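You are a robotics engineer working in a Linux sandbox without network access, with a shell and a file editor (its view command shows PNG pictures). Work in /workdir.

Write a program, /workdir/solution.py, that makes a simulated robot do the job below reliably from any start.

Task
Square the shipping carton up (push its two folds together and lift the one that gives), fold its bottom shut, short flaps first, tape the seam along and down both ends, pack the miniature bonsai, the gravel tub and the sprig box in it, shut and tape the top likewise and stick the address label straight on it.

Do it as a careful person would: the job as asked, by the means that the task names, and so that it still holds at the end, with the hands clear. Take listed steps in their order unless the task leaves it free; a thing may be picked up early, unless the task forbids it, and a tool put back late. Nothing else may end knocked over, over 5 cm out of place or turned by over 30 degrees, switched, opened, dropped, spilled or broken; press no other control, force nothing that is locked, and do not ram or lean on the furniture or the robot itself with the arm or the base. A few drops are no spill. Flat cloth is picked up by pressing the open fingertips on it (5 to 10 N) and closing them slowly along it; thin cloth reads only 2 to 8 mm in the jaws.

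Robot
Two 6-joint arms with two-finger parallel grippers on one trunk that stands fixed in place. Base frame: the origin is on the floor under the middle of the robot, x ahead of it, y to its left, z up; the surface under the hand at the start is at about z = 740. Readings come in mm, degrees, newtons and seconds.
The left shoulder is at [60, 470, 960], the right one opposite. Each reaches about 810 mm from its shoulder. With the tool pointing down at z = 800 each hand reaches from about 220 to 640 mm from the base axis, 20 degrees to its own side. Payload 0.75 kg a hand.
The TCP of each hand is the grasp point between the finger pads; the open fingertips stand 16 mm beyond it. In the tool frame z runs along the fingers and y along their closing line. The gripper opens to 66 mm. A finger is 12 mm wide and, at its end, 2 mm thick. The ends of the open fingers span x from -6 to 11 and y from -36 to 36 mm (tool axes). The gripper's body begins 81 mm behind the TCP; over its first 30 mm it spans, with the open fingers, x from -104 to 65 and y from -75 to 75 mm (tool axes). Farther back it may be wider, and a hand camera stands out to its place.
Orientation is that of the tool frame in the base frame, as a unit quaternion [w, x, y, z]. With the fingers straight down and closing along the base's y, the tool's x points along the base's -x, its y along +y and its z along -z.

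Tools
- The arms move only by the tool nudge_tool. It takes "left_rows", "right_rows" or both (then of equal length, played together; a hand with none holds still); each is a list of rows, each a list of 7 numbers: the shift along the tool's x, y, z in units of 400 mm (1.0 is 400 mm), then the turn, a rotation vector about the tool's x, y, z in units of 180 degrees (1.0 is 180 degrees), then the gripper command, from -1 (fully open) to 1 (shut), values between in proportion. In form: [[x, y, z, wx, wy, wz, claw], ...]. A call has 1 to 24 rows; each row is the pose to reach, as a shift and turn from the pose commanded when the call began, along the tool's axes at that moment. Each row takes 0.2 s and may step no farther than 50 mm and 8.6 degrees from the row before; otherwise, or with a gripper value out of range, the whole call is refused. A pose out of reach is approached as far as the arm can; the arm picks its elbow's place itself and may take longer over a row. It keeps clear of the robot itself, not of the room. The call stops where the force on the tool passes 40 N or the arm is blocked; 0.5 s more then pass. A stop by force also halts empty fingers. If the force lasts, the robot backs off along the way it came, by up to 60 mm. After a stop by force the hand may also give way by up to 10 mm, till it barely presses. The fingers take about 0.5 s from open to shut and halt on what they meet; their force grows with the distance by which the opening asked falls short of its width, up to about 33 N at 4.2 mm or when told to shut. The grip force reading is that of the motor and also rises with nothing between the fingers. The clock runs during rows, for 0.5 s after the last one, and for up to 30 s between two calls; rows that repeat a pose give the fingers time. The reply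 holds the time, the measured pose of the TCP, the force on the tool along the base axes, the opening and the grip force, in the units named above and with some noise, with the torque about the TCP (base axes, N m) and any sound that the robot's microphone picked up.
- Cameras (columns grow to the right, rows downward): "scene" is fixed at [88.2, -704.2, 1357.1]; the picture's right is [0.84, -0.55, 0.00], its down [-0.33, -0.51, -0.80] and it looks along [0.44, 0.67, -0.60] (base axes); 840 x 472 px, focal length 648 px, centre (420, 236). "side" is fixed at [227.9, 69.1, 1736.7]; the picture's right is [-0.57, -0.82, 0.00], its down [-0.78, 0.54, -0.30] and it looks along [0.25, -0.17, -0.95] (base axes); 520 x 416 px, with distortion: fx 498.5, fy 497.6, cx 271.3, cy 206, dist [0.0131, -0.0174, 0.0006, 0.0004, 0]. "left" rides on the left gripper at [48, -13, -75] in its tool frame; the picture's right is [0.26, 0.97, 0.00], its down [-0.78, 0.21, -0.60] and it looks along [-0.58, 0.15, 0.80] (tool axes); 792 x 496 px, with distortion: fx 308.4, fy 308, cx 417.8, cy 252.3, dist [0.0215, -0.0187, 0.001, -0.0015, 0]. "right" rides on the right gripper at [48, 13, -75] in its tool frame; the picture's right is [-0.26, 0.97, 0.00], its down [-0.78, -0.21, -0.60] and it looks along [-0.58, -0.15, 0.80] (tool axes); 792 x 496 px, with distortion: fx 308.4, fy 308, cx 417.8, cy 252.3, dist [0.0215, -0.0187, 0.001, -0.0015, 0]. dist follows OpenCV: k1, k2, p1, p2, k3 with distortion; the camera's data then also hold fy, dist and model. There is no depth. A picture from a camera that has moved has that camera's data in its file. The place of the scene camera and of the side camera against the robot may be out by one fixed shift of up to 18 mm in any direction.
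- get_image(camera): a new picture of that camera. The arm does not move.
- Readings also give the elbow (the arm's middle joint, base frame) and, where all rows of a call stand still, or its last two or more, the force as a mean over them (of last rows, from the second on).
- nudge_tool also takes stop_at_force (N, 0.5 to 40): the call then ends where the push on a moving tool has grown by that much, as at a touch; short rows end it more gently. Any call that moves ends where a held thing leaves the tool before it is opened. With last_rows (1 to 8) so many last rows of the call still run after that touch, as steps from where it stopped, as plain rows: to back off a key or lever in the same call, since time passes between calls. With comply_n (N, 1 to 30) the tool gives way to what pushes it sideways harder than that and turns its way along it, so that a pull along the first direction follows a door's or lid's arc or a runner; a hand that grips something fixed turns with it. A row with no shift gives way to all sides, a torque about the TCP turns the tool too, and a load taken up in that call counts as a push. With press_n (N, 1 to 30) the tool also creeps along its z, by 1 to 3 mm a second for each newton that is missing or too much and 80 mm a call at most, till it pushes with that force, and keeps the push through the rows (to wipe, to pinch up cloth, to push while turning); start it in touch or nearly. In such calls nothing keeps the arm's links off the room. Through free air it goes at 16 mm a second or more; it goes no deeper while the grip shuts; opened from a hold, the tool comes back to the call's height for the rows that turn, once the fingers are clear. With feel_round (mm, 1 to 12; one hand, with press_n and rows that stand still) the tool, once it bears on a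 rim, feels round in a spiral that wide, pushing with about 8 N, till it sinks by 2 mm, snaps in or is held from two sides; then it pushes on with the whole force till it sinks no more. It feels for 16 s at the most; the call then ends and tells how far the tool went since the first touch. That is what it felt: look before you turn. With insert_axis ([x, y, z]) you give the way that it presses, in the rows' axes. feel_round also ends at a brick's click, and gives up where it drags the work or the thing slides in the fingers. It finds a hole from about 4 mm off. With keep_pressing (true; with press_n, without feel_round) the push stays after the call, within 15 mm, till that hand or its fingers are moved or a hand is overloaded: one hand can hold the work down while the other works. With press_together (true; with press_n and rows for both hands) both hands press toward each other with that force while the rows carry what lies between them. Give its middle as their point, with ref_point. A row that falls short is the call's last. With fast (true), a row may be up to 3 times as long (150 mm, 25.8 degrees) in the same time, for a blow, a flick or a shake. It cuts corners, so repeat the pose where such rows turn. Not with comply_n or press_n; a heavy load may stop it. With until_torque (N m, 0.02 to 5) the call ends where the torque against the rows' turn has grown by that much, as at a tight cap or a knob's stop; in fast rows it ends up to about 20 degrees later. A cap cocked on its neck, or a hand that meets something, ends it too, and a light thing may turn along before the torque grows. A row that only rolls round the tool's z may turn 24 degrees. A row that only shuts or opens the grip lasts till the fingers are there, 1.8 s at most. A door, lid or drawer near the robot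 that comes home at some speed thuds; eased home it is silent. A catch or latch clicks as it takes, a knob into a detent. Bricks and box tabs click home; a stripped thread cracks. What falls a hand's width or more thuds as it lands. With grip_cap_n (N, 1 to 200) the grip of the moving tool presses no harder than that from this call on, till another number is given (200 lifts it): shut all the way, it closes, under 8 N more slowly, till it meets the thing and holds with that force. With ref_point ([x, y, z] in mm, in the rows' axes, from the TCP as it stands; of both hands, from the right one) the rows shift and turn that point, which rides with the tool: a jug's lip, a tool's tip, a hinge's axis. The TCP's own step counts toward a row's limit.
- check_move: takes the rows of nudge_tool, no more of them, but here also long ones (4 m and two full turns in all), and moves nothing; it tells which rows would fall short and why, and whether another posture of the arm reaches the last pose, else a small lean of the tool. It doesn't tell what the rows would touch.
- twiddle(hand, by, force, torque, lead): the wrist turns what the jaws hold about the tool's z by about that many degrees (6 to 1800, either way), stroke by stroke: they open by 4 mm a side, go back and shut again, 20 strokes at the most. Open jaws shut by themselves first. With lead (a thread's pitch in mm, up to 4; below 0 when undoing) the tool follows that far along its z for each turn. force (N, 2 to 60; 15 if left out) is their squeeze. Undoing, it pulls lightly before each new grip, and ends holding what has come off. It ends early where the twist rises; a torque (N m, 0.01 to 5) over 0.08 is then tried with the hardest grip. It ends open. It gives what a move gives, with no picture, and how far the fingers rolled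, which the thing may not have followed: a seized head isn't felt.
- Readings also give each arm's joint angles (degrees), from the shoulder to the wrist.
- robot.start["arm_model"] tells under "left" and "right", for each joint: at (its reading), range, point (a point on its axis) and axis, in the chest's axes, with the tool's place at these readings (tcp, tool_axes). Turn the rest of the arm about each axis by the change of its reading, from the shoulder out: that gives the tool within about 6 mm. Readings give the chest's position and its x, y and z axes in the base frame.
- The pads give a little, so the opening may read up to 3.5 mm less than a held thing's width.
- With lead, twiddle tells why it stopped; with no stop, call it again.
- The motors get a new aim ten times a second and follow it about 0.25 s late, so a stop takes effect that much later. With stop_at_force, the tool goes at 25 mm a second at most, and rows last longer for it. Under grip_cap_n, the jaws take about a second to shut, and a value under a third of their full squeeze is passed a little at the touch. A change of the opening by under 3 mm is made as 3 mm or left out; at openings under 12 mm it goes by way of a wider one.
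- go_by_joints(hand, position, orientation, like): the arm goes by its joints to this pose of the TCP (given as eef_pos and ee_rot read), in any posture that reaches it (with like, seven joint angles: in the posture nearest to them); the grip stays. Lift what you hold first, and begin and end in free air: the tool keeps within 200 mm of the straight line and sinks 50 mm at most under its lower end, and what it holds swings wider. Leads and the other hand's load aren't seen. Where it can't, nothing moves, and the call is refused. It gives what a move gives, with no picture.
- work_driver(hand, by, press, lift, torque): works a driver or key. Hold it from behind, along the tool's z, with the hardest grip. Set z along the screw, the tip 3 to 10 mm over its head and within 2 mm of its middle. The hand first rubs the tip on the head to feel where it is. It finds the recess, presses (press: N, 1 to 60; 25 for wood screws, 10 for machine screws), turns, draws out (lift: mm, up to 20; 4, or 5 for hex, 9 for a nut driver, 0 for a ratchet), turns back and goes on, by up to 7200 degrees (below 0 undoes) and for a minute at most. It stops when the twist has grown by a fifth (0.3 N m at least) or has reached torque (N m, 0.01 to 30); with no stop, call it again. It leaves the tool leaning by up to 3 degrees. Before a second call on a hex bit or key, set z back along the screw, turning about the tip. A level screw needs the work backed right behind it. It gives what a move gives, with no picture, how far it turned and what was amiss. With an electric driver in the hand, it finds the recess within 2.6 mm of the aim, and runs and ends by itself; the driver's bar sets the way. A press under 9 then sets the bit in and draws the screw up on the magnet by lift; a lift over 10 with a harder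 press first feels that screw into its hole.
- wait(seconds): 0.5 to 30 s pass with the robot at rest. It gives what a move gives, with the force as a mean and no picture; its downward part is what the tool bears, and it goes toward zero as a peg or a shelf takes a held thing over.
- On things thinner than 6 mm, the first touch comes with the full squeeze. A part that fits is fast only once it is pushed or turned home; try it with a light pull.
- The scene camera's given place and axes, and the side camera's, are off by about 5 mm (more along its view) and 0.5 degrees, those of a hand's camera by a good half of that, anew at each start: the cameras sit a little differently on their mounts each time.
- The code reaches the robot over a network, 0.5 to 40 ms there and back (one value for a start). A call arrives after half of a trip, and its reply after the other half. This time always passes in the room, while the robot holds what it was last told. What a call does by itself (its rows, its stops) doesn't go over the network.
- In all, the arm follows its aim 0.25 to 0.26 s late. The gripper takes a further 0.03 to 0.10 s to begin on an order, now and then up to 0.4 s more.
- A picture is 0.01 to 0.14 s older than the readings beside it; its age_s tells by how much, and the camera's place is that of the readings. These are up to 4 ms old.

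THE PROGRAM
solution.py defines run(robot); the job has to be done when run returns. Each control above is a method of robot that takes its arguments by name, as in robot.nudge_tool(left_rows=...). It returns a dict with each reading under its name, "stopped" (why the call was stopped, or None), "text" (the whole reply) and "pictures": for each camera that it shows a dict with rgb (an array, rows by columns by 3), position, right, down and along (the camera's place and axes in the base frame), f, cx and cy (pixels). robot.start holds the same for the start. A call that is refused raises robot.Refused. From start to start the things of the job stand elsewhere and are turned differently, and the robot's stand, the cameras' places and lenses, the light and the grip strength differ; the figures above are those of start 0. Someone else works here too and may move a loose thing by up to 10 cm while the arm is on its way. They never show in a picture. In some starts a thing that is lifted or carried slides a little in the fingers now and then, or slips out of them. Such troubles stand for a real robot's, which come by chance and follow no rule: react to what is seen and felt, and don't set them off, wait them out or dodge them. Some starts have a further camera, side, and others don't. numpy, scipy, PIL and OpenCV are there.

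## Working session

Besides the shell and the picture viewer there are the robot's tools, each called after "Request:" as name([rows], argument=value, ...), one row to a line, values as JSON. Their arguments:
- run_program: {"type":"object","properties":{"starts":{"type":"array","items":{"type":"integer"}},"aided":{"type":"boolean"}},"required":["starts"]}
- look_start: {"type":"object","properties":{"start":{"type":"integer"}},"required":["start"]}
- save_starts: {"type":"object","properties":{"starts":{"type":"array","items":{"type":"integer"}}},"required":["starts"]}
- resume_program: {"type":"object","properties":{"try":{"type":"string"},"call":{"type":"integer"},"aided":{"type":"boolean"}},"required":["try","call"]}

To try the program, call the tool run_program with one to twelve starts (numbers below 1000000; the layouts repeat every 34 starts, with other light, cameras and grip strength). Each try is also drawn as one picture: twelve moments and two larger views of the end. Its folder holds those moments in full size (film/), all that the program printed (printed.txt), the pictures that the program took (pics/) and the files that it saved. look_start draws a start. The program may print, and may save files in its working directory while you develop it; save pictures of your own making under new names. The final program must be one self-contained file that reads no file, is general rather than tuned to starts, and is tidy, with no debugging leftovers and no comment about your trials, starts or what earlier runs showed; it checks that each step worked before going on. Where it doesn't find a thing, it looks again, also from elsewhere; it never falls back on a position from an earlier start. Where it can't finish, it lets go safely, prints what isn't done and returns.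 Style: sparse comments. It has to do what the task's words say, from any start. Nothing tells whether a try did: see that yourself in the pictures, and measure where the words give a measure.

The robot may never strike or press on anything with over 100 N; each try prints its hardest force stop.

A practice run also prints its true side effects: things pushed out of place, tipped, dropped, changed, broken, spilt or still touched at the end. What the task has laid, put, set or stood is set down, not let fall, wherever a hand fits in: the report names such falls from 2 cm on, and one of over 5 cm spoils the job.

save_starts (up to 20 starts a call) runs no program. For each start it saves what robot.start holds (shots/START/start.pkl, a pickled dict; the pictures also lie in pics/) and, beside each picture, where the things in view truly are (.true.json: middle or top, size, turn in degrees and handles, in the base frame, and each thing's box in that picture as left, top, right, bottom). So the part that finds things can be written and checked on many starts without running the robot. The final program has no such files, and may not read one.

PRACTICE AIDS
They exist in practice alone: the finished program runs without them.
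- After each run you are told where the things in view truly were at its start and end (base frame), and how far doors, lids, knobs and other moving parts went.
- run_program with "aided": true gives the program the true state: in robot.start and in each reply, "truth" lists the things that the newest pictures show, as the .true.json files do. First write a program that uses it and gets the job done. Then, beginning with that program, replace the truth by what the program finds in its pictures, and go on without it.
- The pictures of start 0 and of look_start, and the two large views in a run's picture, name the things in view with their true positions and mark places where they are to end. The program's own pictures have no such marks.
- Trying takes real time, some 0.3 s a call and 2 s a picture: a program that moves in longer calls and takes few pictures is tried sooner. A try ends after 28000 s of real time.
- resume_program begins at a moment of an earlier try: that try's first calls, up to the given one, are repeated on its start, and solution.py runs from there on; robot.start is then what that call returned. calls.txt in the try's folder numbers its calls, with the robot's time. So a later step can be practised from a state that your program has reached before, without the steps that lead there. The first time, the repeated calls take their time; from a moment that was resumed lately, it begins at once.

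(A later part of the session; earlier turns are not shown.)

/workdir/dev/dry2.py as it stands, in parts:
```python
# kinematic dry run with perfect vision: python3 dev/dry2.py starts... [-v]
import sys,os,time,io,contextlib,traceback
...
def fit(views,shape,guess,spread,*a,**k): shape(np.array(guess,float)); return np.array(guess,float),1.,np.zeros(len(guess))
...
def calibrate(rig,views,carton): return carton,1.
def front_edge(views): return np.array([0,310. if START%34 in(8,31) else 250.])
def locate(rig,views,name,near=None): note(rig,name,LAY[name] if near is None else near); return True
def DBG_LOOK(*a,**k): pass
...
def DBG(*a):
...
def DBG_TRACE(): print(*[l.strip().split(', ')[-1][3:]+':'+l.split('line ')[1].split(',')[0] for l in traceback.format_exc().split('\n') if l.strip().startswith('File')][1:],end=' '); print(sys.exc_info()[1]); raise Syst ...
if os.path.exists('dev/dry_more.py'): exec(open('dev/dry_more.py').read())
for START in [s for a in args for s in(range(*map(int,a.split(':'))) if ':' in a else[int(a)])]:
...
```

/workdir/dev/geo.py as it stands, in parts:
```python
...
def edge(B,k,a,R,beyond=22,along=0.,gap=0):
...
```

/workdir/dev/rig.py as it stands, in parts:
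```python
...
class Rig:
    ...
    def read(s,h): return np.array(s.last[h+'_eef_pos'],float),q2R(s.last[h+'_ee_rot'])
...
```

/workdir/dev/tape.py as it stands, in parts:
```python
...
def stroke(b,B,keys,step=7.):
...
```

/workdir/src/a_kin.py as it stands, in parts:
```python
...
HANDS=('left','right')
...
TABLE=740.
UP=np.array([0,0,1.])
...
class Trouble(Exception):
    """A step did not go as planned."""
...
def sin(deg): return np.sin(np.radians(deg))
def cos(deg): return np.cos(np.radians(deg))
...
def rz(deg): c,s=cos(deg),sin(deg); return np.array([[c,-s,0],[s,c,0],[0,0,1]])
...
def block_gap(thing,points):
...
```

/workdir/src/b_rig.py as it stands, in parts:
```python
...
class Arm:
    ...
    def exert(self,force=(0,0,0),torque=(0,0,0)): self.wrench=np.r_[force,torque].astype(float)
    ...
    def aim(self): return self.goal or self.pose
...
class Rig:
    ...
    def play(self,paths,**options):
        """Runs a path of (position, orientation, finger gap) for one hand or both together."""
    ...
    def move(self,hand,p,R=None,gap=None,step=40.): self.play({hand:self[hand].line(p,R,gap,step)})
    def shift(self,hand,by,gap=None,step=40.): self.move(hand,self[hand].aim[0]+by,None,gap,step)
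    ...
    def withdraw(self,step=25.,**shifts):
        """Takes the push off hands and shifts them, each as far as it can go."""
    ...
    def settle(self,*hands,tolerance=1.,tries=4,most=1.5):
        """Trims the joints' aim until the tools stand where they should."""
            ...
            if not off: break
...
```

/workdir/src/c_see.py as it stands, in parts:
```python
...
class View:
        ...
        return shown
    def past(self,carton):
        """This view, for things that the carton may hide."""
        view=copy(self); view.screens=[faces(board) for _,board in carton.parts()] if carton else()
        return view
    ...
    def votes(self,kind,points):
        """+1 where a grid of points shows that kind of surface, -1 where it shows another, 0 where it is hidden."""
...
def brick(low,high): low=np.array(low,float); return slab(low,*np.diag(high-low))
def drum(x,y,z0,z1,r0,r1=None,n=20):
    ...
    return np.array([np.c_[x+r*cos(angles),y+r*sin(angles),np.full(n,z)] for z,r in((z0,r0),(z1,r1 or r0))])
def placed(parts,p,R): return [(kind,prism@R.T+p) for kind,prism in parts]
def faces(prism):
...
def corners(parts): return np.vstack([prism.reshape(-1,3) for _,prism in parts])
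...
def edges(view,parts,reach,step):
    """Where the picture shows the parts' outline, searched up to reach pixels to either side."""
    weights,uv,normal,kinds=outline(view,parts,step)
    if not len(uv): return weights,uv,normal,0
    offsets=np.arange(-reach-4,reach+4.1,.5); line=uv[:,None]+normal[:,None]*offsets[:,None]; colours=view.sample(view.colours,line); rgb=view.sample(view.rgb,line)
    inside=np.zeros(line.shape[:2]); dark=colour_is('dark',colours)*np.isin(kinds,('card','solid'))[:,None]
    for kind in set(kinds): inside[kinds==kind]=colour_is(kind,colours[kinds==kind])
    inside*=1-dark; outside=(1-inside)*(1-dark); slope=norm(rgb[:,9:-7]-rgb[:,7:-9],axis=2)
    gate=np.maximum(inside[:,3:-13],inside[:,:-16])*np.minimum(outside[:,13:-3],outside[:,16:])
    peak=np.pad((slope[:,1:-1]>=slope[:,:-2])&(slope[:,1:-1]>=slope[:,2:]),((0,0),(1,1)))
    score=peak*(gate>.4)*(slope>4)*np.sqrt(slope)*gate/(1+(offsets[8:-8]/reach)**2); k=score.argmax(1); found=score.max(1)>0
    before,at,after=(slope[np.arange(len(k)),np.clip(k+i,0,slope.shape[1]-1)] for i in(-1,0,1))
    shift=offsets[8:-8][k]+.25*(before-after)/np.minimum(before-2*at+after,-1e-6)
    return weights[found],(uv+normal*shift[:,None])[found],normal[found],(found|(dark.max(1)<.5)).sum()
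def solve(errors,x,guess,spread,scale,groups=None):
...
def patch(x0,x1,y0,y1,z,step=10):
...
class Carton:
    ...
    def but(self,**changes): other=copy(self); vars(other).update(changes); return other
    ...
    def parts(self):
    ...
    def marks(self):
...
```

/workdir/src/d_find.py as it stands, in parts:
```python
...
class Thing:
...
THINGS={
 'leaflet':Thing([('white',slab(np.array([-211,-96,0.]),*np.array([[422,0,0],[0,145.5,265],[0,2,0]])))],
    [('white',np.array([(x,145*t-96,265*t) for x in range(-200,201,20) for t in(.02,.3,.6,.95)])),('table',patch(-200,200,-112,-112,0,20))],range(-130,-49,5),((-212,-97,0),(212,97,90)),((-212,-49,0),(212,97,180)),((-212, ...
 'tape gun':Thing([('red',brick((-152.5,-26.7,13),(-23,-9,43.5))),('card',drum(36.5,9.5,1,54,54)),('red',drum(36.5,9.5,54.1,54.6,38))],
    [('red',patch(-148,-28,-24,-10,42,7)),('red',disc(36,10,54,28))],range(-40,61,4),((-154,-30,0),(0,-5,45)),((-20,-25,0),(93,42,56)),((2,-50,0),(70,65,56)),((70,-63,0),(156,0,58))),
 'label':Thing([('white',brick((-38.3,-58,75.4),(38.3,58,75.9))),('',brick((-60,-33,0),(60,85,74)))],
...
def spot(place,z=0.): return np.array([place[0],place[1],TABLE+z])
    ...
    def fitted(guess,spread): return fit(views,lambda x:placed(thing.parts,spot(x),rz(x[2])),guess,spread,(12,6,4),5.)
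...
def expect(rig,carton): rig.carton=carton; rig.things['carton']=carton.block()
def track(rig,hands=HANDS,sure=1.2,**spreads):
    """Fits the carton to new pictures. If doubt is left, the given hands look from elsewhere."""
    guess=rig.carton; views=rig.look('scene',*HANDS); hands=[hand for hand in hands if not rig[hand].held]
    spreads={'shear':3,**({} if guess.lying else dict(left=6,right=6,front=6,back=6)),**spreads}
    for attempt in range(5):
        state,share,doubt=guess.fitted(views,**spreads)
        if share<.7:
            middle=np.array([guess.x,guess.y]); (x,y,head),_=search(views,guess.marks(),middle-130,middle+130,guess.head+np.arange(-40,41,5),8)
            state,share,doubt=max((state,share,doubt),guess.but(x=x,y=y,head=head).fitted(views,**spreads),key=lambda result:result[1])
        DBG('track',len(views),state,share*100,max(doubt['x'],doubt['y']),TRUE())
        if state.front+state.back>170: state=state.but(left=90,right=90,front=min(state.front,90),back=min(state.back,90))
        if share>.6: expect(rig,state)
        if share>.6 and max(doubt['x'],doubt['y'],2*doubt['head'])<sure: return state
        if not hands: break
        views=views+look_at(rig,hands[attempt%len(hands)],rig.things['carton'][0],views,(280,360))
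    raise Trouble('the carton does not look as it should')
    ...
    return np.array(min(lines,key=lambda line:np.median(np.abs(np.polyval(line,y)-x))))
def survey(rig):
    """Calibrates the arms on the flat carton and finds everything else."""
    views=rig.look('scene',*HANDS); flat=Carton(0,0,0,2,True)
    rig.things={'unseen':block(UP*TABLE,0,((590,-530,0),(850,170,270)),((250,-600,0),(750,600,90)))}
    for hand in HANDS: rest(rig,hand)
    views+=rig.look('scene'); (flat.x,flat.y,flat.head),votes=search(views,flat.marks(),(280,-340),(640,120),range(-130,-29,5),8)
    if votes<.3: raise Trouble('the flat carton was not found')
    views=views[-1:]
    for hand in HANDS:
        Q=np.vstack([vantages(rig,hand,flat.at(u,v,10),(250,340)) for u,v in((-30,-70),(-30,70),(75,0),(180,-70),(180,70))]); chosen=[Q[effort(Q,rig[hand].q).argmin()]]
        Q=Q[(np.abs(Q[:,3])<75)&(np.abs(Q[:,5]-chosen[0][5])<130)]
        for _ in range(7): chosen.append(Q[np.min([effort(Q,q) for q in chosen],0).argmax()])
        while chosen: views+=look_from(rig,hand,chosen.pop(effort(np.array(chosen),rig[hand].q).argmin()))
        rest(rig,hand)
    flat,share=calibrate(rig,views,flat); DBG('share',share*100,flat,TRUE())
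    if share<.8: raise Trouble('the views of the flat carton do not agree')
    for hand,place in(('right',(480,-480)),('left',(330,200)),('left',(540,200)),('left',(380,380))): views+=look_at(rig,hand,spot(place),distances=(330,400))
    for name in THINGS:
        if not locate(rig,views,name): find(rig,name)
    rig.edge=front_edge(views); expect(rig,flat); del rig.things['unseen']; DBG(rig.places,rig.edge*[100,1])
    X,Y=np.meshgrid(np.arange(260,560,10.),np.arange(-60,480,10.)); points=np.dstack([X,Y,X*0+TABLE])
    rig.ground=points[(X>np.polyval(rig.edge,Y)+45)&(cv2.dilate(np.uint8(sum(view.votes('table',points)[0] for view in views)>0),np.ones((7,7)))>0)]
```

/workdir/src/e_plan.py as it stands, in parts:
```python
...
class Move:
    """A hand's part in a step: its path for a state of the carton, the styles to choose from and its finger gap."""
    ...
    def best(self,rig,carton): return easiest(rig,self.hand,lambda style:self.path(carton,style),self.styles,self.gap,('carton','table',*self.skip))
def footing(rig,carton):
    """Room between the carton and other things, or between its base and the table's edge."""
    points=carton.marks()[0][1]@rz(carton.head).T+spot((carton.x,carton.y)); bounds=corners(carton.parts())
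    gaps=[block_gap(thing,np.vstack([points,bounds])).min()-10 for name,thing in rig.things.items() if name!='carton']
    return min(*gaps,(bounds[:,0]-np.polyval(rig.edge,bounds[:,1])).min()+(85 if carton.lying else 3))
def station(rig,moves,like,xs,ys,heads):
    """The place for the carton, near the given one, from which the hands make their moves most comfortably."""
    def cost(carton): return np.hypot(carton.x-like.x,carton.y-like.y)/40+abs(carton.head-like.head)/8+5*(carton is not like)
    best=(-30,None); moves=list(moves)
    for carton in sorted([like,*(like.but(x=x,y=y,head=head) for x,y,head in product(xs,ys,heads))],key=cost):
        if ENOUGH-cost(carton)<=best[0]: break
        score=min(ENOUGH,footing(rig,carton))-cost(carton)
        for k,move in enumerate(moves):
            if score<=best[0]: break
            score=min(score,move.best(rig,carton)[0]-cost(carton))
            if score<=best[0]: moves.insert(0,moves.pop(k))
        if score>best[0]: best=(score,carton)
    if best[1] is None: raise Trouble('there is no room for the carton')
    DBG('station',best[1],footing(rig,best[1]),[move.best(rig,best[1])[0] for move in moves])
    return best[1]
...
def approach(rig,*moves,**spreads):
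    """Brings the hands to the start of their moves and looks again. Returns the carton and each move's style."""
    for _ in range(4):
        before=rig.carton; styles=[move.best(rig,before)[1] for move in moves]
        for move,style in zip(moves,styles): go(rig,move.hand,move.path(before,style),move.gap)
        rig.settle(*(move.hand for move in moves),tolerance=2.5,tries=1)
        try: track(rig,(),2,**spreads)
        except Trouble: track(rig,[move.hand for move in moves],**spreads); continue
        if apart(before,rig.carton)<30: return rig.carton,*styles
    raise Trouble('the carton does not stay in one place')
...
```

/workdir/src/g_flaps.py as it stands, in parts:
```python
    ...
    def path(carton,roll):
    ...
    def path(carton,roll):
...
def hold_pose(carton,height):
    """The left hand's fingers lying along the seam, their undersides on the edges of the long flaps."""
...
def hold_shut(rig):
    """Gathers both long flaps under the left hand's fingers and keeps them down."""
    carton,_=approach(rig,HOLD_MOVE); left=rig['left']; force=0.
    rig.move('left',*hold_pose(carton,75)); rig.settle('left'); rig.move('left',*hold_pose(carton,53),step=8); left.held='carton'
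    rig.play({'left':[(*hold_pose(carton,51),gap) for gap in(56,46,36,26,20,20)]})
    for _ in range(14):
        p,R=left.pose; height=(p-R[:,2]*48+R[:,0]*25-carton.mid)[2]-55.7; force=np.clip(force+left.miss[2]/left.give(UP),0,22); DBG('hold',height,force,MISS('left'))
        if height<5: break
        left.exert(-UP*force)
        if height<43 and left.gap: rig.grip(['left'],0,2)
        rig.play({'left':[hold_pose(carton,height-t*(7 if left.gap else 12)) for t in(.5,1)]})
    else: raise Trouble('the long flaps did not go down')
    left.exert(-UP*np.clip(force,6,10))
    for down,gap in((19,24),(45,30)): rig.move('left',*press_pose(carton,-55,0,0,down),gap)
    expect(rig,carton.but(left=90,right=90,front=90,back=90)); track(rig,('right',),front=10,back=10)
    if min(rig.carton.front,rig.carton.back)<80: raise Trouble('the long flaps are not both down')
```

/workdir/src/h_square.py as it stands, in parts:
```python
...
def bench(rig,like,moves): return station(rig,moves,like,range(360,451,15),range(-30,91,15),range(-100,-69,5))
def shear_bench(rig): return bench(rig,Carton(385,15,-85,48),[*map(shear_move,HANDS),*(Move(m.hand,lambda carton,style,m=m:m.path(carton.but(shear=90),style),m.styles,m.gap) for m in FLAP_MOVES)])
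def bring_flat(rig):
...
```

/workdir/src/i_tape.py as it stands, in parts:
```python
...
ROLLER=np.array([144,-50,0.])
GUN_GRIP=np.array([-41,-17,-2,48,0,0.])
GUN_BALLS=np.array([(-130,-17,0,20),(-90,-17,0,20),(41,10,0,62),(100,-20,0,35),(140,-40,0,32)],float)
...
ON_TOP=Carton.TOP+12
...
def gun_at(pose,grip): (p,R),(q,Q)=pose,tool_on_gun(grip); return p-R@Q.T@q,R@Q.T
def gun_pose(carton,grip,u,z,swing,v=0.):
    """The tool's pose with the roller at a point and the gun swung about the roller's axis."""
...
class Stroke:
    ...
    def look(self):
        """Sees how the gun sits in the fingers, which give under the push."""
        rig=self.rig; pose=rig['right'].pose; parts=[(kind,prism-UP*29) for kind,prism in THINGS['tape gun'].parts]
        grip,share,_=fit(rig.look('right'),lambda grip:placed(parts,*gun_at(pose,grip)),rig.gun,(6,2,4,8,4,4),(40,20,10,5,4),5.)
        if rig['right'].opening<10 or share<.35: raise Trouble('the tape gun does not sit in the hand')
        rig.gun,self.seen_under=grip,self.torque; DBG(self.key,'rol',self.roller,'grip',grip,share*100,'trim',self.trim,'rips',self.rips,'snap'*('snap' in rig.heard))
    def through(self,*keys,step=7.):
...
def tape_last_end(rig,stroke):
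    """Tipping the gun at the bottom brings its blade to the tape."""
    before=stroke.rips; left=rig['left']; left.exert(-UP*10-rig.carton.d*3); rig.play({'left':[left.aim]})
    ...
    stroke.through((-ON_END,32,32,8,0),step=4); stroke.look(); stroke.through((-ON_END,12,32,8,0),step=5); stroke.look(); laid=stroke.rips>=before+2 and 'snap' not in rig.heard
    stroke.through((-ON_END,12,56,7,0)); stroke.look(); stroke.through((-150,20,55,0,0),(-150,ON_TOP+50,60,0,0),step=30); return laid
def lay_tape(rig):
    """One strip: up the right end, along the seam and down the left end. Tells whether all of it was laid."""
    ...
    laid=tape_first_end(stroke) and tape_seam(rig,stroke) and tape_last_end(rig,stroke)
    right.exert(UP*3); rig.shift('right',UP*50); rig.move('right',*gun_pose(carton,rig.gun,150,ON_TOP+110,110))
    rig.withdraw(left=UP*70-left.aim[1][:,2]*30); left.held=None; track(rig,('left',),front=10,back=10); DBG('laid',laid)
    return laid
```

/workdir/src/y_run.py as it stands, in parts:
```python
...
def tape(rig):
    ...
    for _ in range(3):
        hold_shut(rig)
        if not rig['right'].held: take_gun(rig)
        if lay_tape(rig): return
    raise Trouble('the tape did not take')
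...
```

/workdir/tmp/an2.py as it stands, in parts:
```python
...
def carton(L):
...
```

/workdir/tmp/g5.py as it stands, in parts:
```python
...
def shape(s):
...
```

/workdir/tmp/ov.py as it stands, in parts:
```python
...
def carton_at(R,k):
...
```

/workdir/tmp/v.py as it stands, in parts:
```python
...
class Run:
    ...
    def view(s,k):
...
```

View /workdir/tmp/m.png

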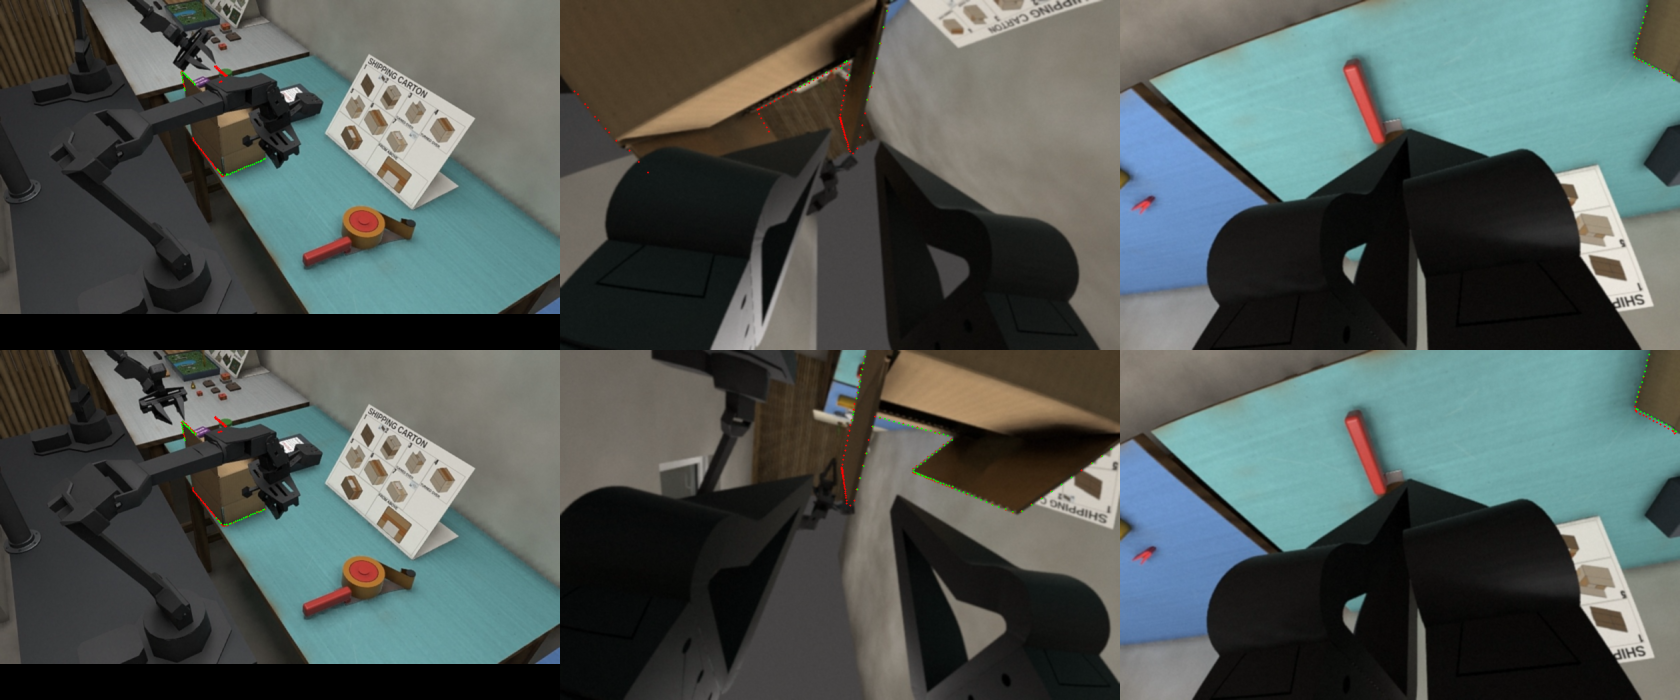

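```bash
cd /workdir && python3 - <<'EOF'
import sys; sys.path.insert(0,'tmp'); from sub import sub
sub('c_see.py',"""    return weights[found],(uv+normal*shift[:,None])[found],normal[found],(found|(dark.max(1)<.5)).sum()""",
"""    vague=(dark.max(1)>.5)|(inside[:,-6:].mean(1)>.5)&~view.over_table(weights@corners(parts))
    return weights[found],(uv+normal*shift[:,None])[found],normal[found],(found|~vague).sum()""",
"""    def past(self,carton):""","""    def over_table(self,points):
        \"\"\"Whether points surely have the table as their background.\"\"\"
        rays=points-self.p; x,y,_=(self.p+rays*(TABLE-self.p[2])/np.minimum(rays[:,2:],-1e-6)).T
        return (x>330)&(x<900)&(y>-650)&(y<390)
    def past(self,carton):""",
"""def placed(parts""","""def bar(x0,x1,y,z,half_width,half_height,radius):
    angles=np.arange(15,360,30); ring=np.c_[cos(angles),sin(angles)]; ring=np.sign(ring)*(np.array([half_width,half_height])-radius)+radius*ring+(y,z)
    return np.array([np.c_[np.full(12,x),ring] for x in(x0,x1)])
def placed(parts""")
sub('d_find.py',"[('red',brick((-152.5,-26.7,13),(-23,-9,43.5))),('card',drum(36.5,9.5,1,54,54)),('red',drum(36.5,9.5,54.1,54.6,38))]",
"[('red',bar(-152.5,-23.6,-16.8,29,10.7,15,5)),('card',drum(37.2,10.1,4.5,53.5,54.1,n=36)),('red',drum(37.2,10.1,53.5,55.2,36,n=36))]",
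"""        if share>.6 and max(doubt['x'],doubt['y'],2*doubt['head'])<sure: return state
""","""        if share>.6 and max(doubt['x'],doubt['y'],2*doubt['head'])<(1.2 if hands and attempt<3 else 2): return state
""","def track(rig,hands=HANDS,sure=1.2,**spreads):","def track(rig,hands=HANDS,**spreads):",
"""    X,Y=np.meshgrid(np.arange(260,560,10.),np.arange(-60,480,10.)); points=np.dstack([X,Y,X*0+TABLE])
    rig.ground=points[(X>np.polyval(rig.edge,Y)+45)&(cv2.dilate(np.uint8(sum(view.votes('table',points)[0] for view in views)>0),np.ones((7,7)))>0)]
""","",
"rig.edge=front_edge(views); expect","rig.edge=front_edge(views); rig.ground=safe_ground(views); expect",
"def survey(rig):",'''def safe_ground(views):
    """Points on the left half of the table that lie well within its edges."""
    X,Y=np.meshgrid(np.arange(180,640,10.),np.arange(-100,600,10.)); points=np.dstack([X,Y,X*0+TABLE])
    seen=cv2.morphologyEx(np.uint8(sum(view.votes('table',points)[0] for view in views)>0),cv2.MORPH_OPEN,np.ones((3,3)))
    border=max(cv2.findContours(seen,cv2.RETR_EXTERNAL,cv2.CHAIN_APPROX_SIMPLE)[0],key=cv2.contourArea)
    return points[(cv2.erode(cv2.fillConvexPoly(seen*0,cv2.convexHull(border),1),np.ones((9,9)))>0)&(X>255)&(X<560)&(Y<480)]
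def survey(rig):''')
sub('e_plan.py',"try: track(rig,(),2,**spreads)","try: track(rig,(),**spreads)",
"def station(rig,moves,like,xs,ys,heads):",'''class Sweep:
    """The room that the carton itself needs while it changes its shape."""
    def __init__(self,*changes): self.changes=changes
    def best(self,rig,carton): return min(room_for(rig,carton.but(**change)) for change in self.changes),None
def station(rig,moves,like,xs,ys,heads,attainable=lambda carton:True):''',
"        if score>best[0]: best=(score,carton)","        if score>best[0] and (carton is like or attainable(carton)): best=(score,carton)",
'''def footing(rig,carton):
    """Room between the carton and other things, or between its base and the table's edge."""
    points=carton.marks()[0][1]@rz(carton.head).T+spot((carton.x,carton.y)); bounds=corners(carton.parts())
    gaps=[block_gap(thing,np.vstack([points,bounds])).min()-10 for name,thing in rig.things.items() if name!='carton']
    return min(*gaps,(bounds''','''def room_for(rig,carton):
    points=np.vstack([carton.marks()[0][1]@rz(carton.head).T+spot((carton.x,carton.y)),corners(carton.parts())])
    return min(block_gap(thing,points).min()-10 for name,thing in rig.things.items() if name!='carton')
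def footing(rig,carton):
    """Room between the carton and other things, or between its base and the table's edge."""
    bounds=corners(carton.parts())
    return min(room_for(rig,carton),(bounds''')
sub('h_square.py',"[*map(shear_move,HANDS),*(Move(","[Sweep(*({'shear':shear} for shear in(70,95,120,140))),*map(shear_move,HANDS),*(Move(")
sub('i_tape.py',"GUN_GRIP=np.array([-41,-17,-2,48,0,0.])","GUN_GRIP=np.array([-42,-17,2,46,0,0.])",
"""        grip,share,_=fit(rig.look('right'),lambda grip:placed(parts,*gun_at(pose,grip)),rig.gun,(6,2,4,8,4,4),(40,20,10,5,4),5.)
""","""        view,=rig.look('right'); view.balls=view.balls[:0]
        grip,share,_=fit([view],lambda grip:placed(parts,*gun_at(pose,grip)),rig.gun*[1,1,1,1,0,1],(3,2,2,8,.3,4),(60,40,20,10,5,4),4.)
""",
"""    right.exert(UP*3); rig.shift('right',UP*50); rig.move('right',*gun_pose(carton,rig.gun,150,ON_TOP+110,110))
    rig.withdraw(left=UP*70-left.aim[1][:,2]*30); left.held=None; track(rig,('left',),front=10,back=10); DBG('laid',laid)
""","""    u,_,swing=stroke.key[:3]; right.exert(UP*3); rig.move('right',*gun_pose(carton,rig.gun,u+8*np.sign(u),ON_TOP+50,max(swing,60)))
    rig.move('right',*gun_pose(carton,rig.gun,150,ON_TOP+110,110)); rig.withdraw(left=UP*70-left.aim[1][:,2]*30); left.held=None
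    if stroke.rips<6 and not taped: expect(rig,carton.but(front=53,back=53))
    track(rig,('left',),front=10,back=10); DBG('laid',laid)
""","; stroke.through((-150,20,55,0,0),(-150,ON_TOP+50,60,0,0),step=30); return laid","; stroke.through((-142,20,55,0,0),step=30); return laid",
"def lay_tape(rig):","def lay_tape(rig,taped):")
sub('g_flaps.py',"""    rig.move('left',*hold_pose(carton,75)); rig.settle('left'); rig.move('left',*hold_pose(carton,53),step=8); left.held='carton'
    rig.play({'left':[(*hold_pose(carton,51),gap) for gap in(56,46,36,26,20,20)]})
    for _ in range(14):""","""    rig.move('left',*hold_pose(carton,75)); rig.settle('left'); rig.move('left',*hold_pose(carton,53),step=8); left.held='carton'
    for _ in range(18):""",
"""        if height<5: break
        left.exert(-UP*force)
        if height<43 and left.gap: rig.grip(['left'],0,2)
""","""        if height<5 or height<11 and force>9: break
        left.exert(-UP*force); gap=max(20,2*(69-np.sqrt(carton.FLAP**2-min(height,70)**2)))
        if gap<left.gap-3: rig.play({'left':[(*left.aim,width) for width in(*np.arange(left.gap,gap,-10)[1:],gap,gap)]})
        if height<43 and left.gap: rig.grip(['left'],0,2)
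""",
"""track(rig,('right',),front=10,back=10)
    if min(rig.carton.front,rig.carton.back)<80: raise Trouble('the long flaps are not both down')""","track(rig,('right',),front=2,back=2)")
sub('y_run.py',"        hold_shut(rig)\n","        taped=rig.carton.front>70; hold_shut(rig)\n","if lay_tape(rig): return","if lay_tape(rig,taped): return")
s=open('dev/dry2.py').read()
s=s.replace("def locate(rig","def safe_ground(views):\n    P=patch(260,550,-100,EDGE.get(START%34,(250,410))[1]-45,TABLE); return P[P[:,0]>front_edge(0)[1]+45]\nEDGE={1:(205,465),2:(260,460),3:(250,415),4:(310,460),5:(262,405),7:(255,520),8:(310,410),31:(310,410)}\ndef locate(rig").replace("310. if START%34 in(8,31) else 250.","EDGE.get(START%34,(260,410))[0]")
open('dev/dry2.py','w').write(s)
open('dev/dry_more.py','a').write("View.balls=np.zeros((0,4))\n")
EOF
cat > tmp/t3.py <<'EOF'
from ov import *
for s in(1,3,4,5,7):
    R=Run(f'090_start{s}'); o=[]
    for l in R.out:
        if ' track ' in l:
            k=int(l.split()[0]); old=float(l.split('> ')[1].split()[0])
            if old<72:
                C,ks=carton_at(R,k); o.append('%d:%d>%d'%(k,old,100*C.fitted([R.view(j) for j in ks],(6,4),shear=3)[1]))
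        if ' gun ' in l and '|T' in l and 'back' not in l:
            k=int(l.split()[0]); V=[R.view(k-1),R.view(k)]; g=np.array(l.split()[2].split(','),float); x,share,d=fit(V,lambda x:placed(THINGS['tape gun'].parts,spot(x),rz(x[2])),g,(10,10,8),(12,6,4),5.); o.append(f'gun {x-g} {share:.2f}')
    print(s,*o)
EOF
python3 tmp/t3.py
```

```text
1 312:71>95 317:62>96 gun [ 0.  -0.2 -0.4] 0.89
3 313:69>90 318:58>90 390:69>85 gun [ 0.2 -0.8  0.6] 0.85 432:71>85 437:68>92 455:70>93
4 325:69>92 330:50>83 338:70>90 349:63>85
5 326:66>91 gun [ 0.  -1.2  0.5] 0.92 807:69>87 832:66>91 gun [-0.2 -0.  -0.2] 0.92
7 gun [-0.5 -1.6  0.5] 0.94
```

```bash
cd /workdir && ls && wc -l src/* && cat bd && cat out
```

```text
__pycache__
bd
dev
last
mk
mo
out
pics
runs
shots
solution.py
src
start0
tmp
  111 src/a_kin.py
  166 src/b_rig.py
  219 src/c_see.py
  128 src/d_find.py
   57 src/e_plan.py
   95 src/f_clear.py
   97 src/g_flaps.py
   96 src/h_square.py
  107 src/i_tape.py
   31 src/j_turn.py
   57 src/k_pack.py
   32 src/l_label.py
   28 src/y_run.py
 1224 total
#!/usr/bin/env python3
# bd [last step] [run first-step]   builds the dev solution
import sys,glob,pickle,base64,os
os.chdir('/workdir'); a=sys.argv[1:]; last=int(a[0]) if a else 99; st=''; off=first=0
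if len(a)>1:
    d=sorted(glob.glob(f'runs/{a[1]}*'))[0]; first=int(a[2]); off,raw=pickle.load(open(d+'/state.pkl','rb'))[first]; st=base64.b64encode(raw).decode(); print('resume',os.path.basename(d),'call',off)
src=''.join(open(x).read() for x in sorted(glob.glob('src/[a-y]_*.py')))+f'\nSTATE={st!r}; OFFSET={off}; FIRST={first}; LAST={last}\n'+open('dev/hook.py').read()
compile(src,'solution.py','exec'); open('solution.py','w').write(src)
#!/bin/bash
# out [run prefix] [grep pattern]
n=${1:-$(ls runs | tail -1 | cut -c1-3)}; for d in runs/$n*; do echo "# $d"; grep -v '^ *$' $d/out.txt | grep -E "${2:-.}" | cut -c1-${3:-200}; done
```

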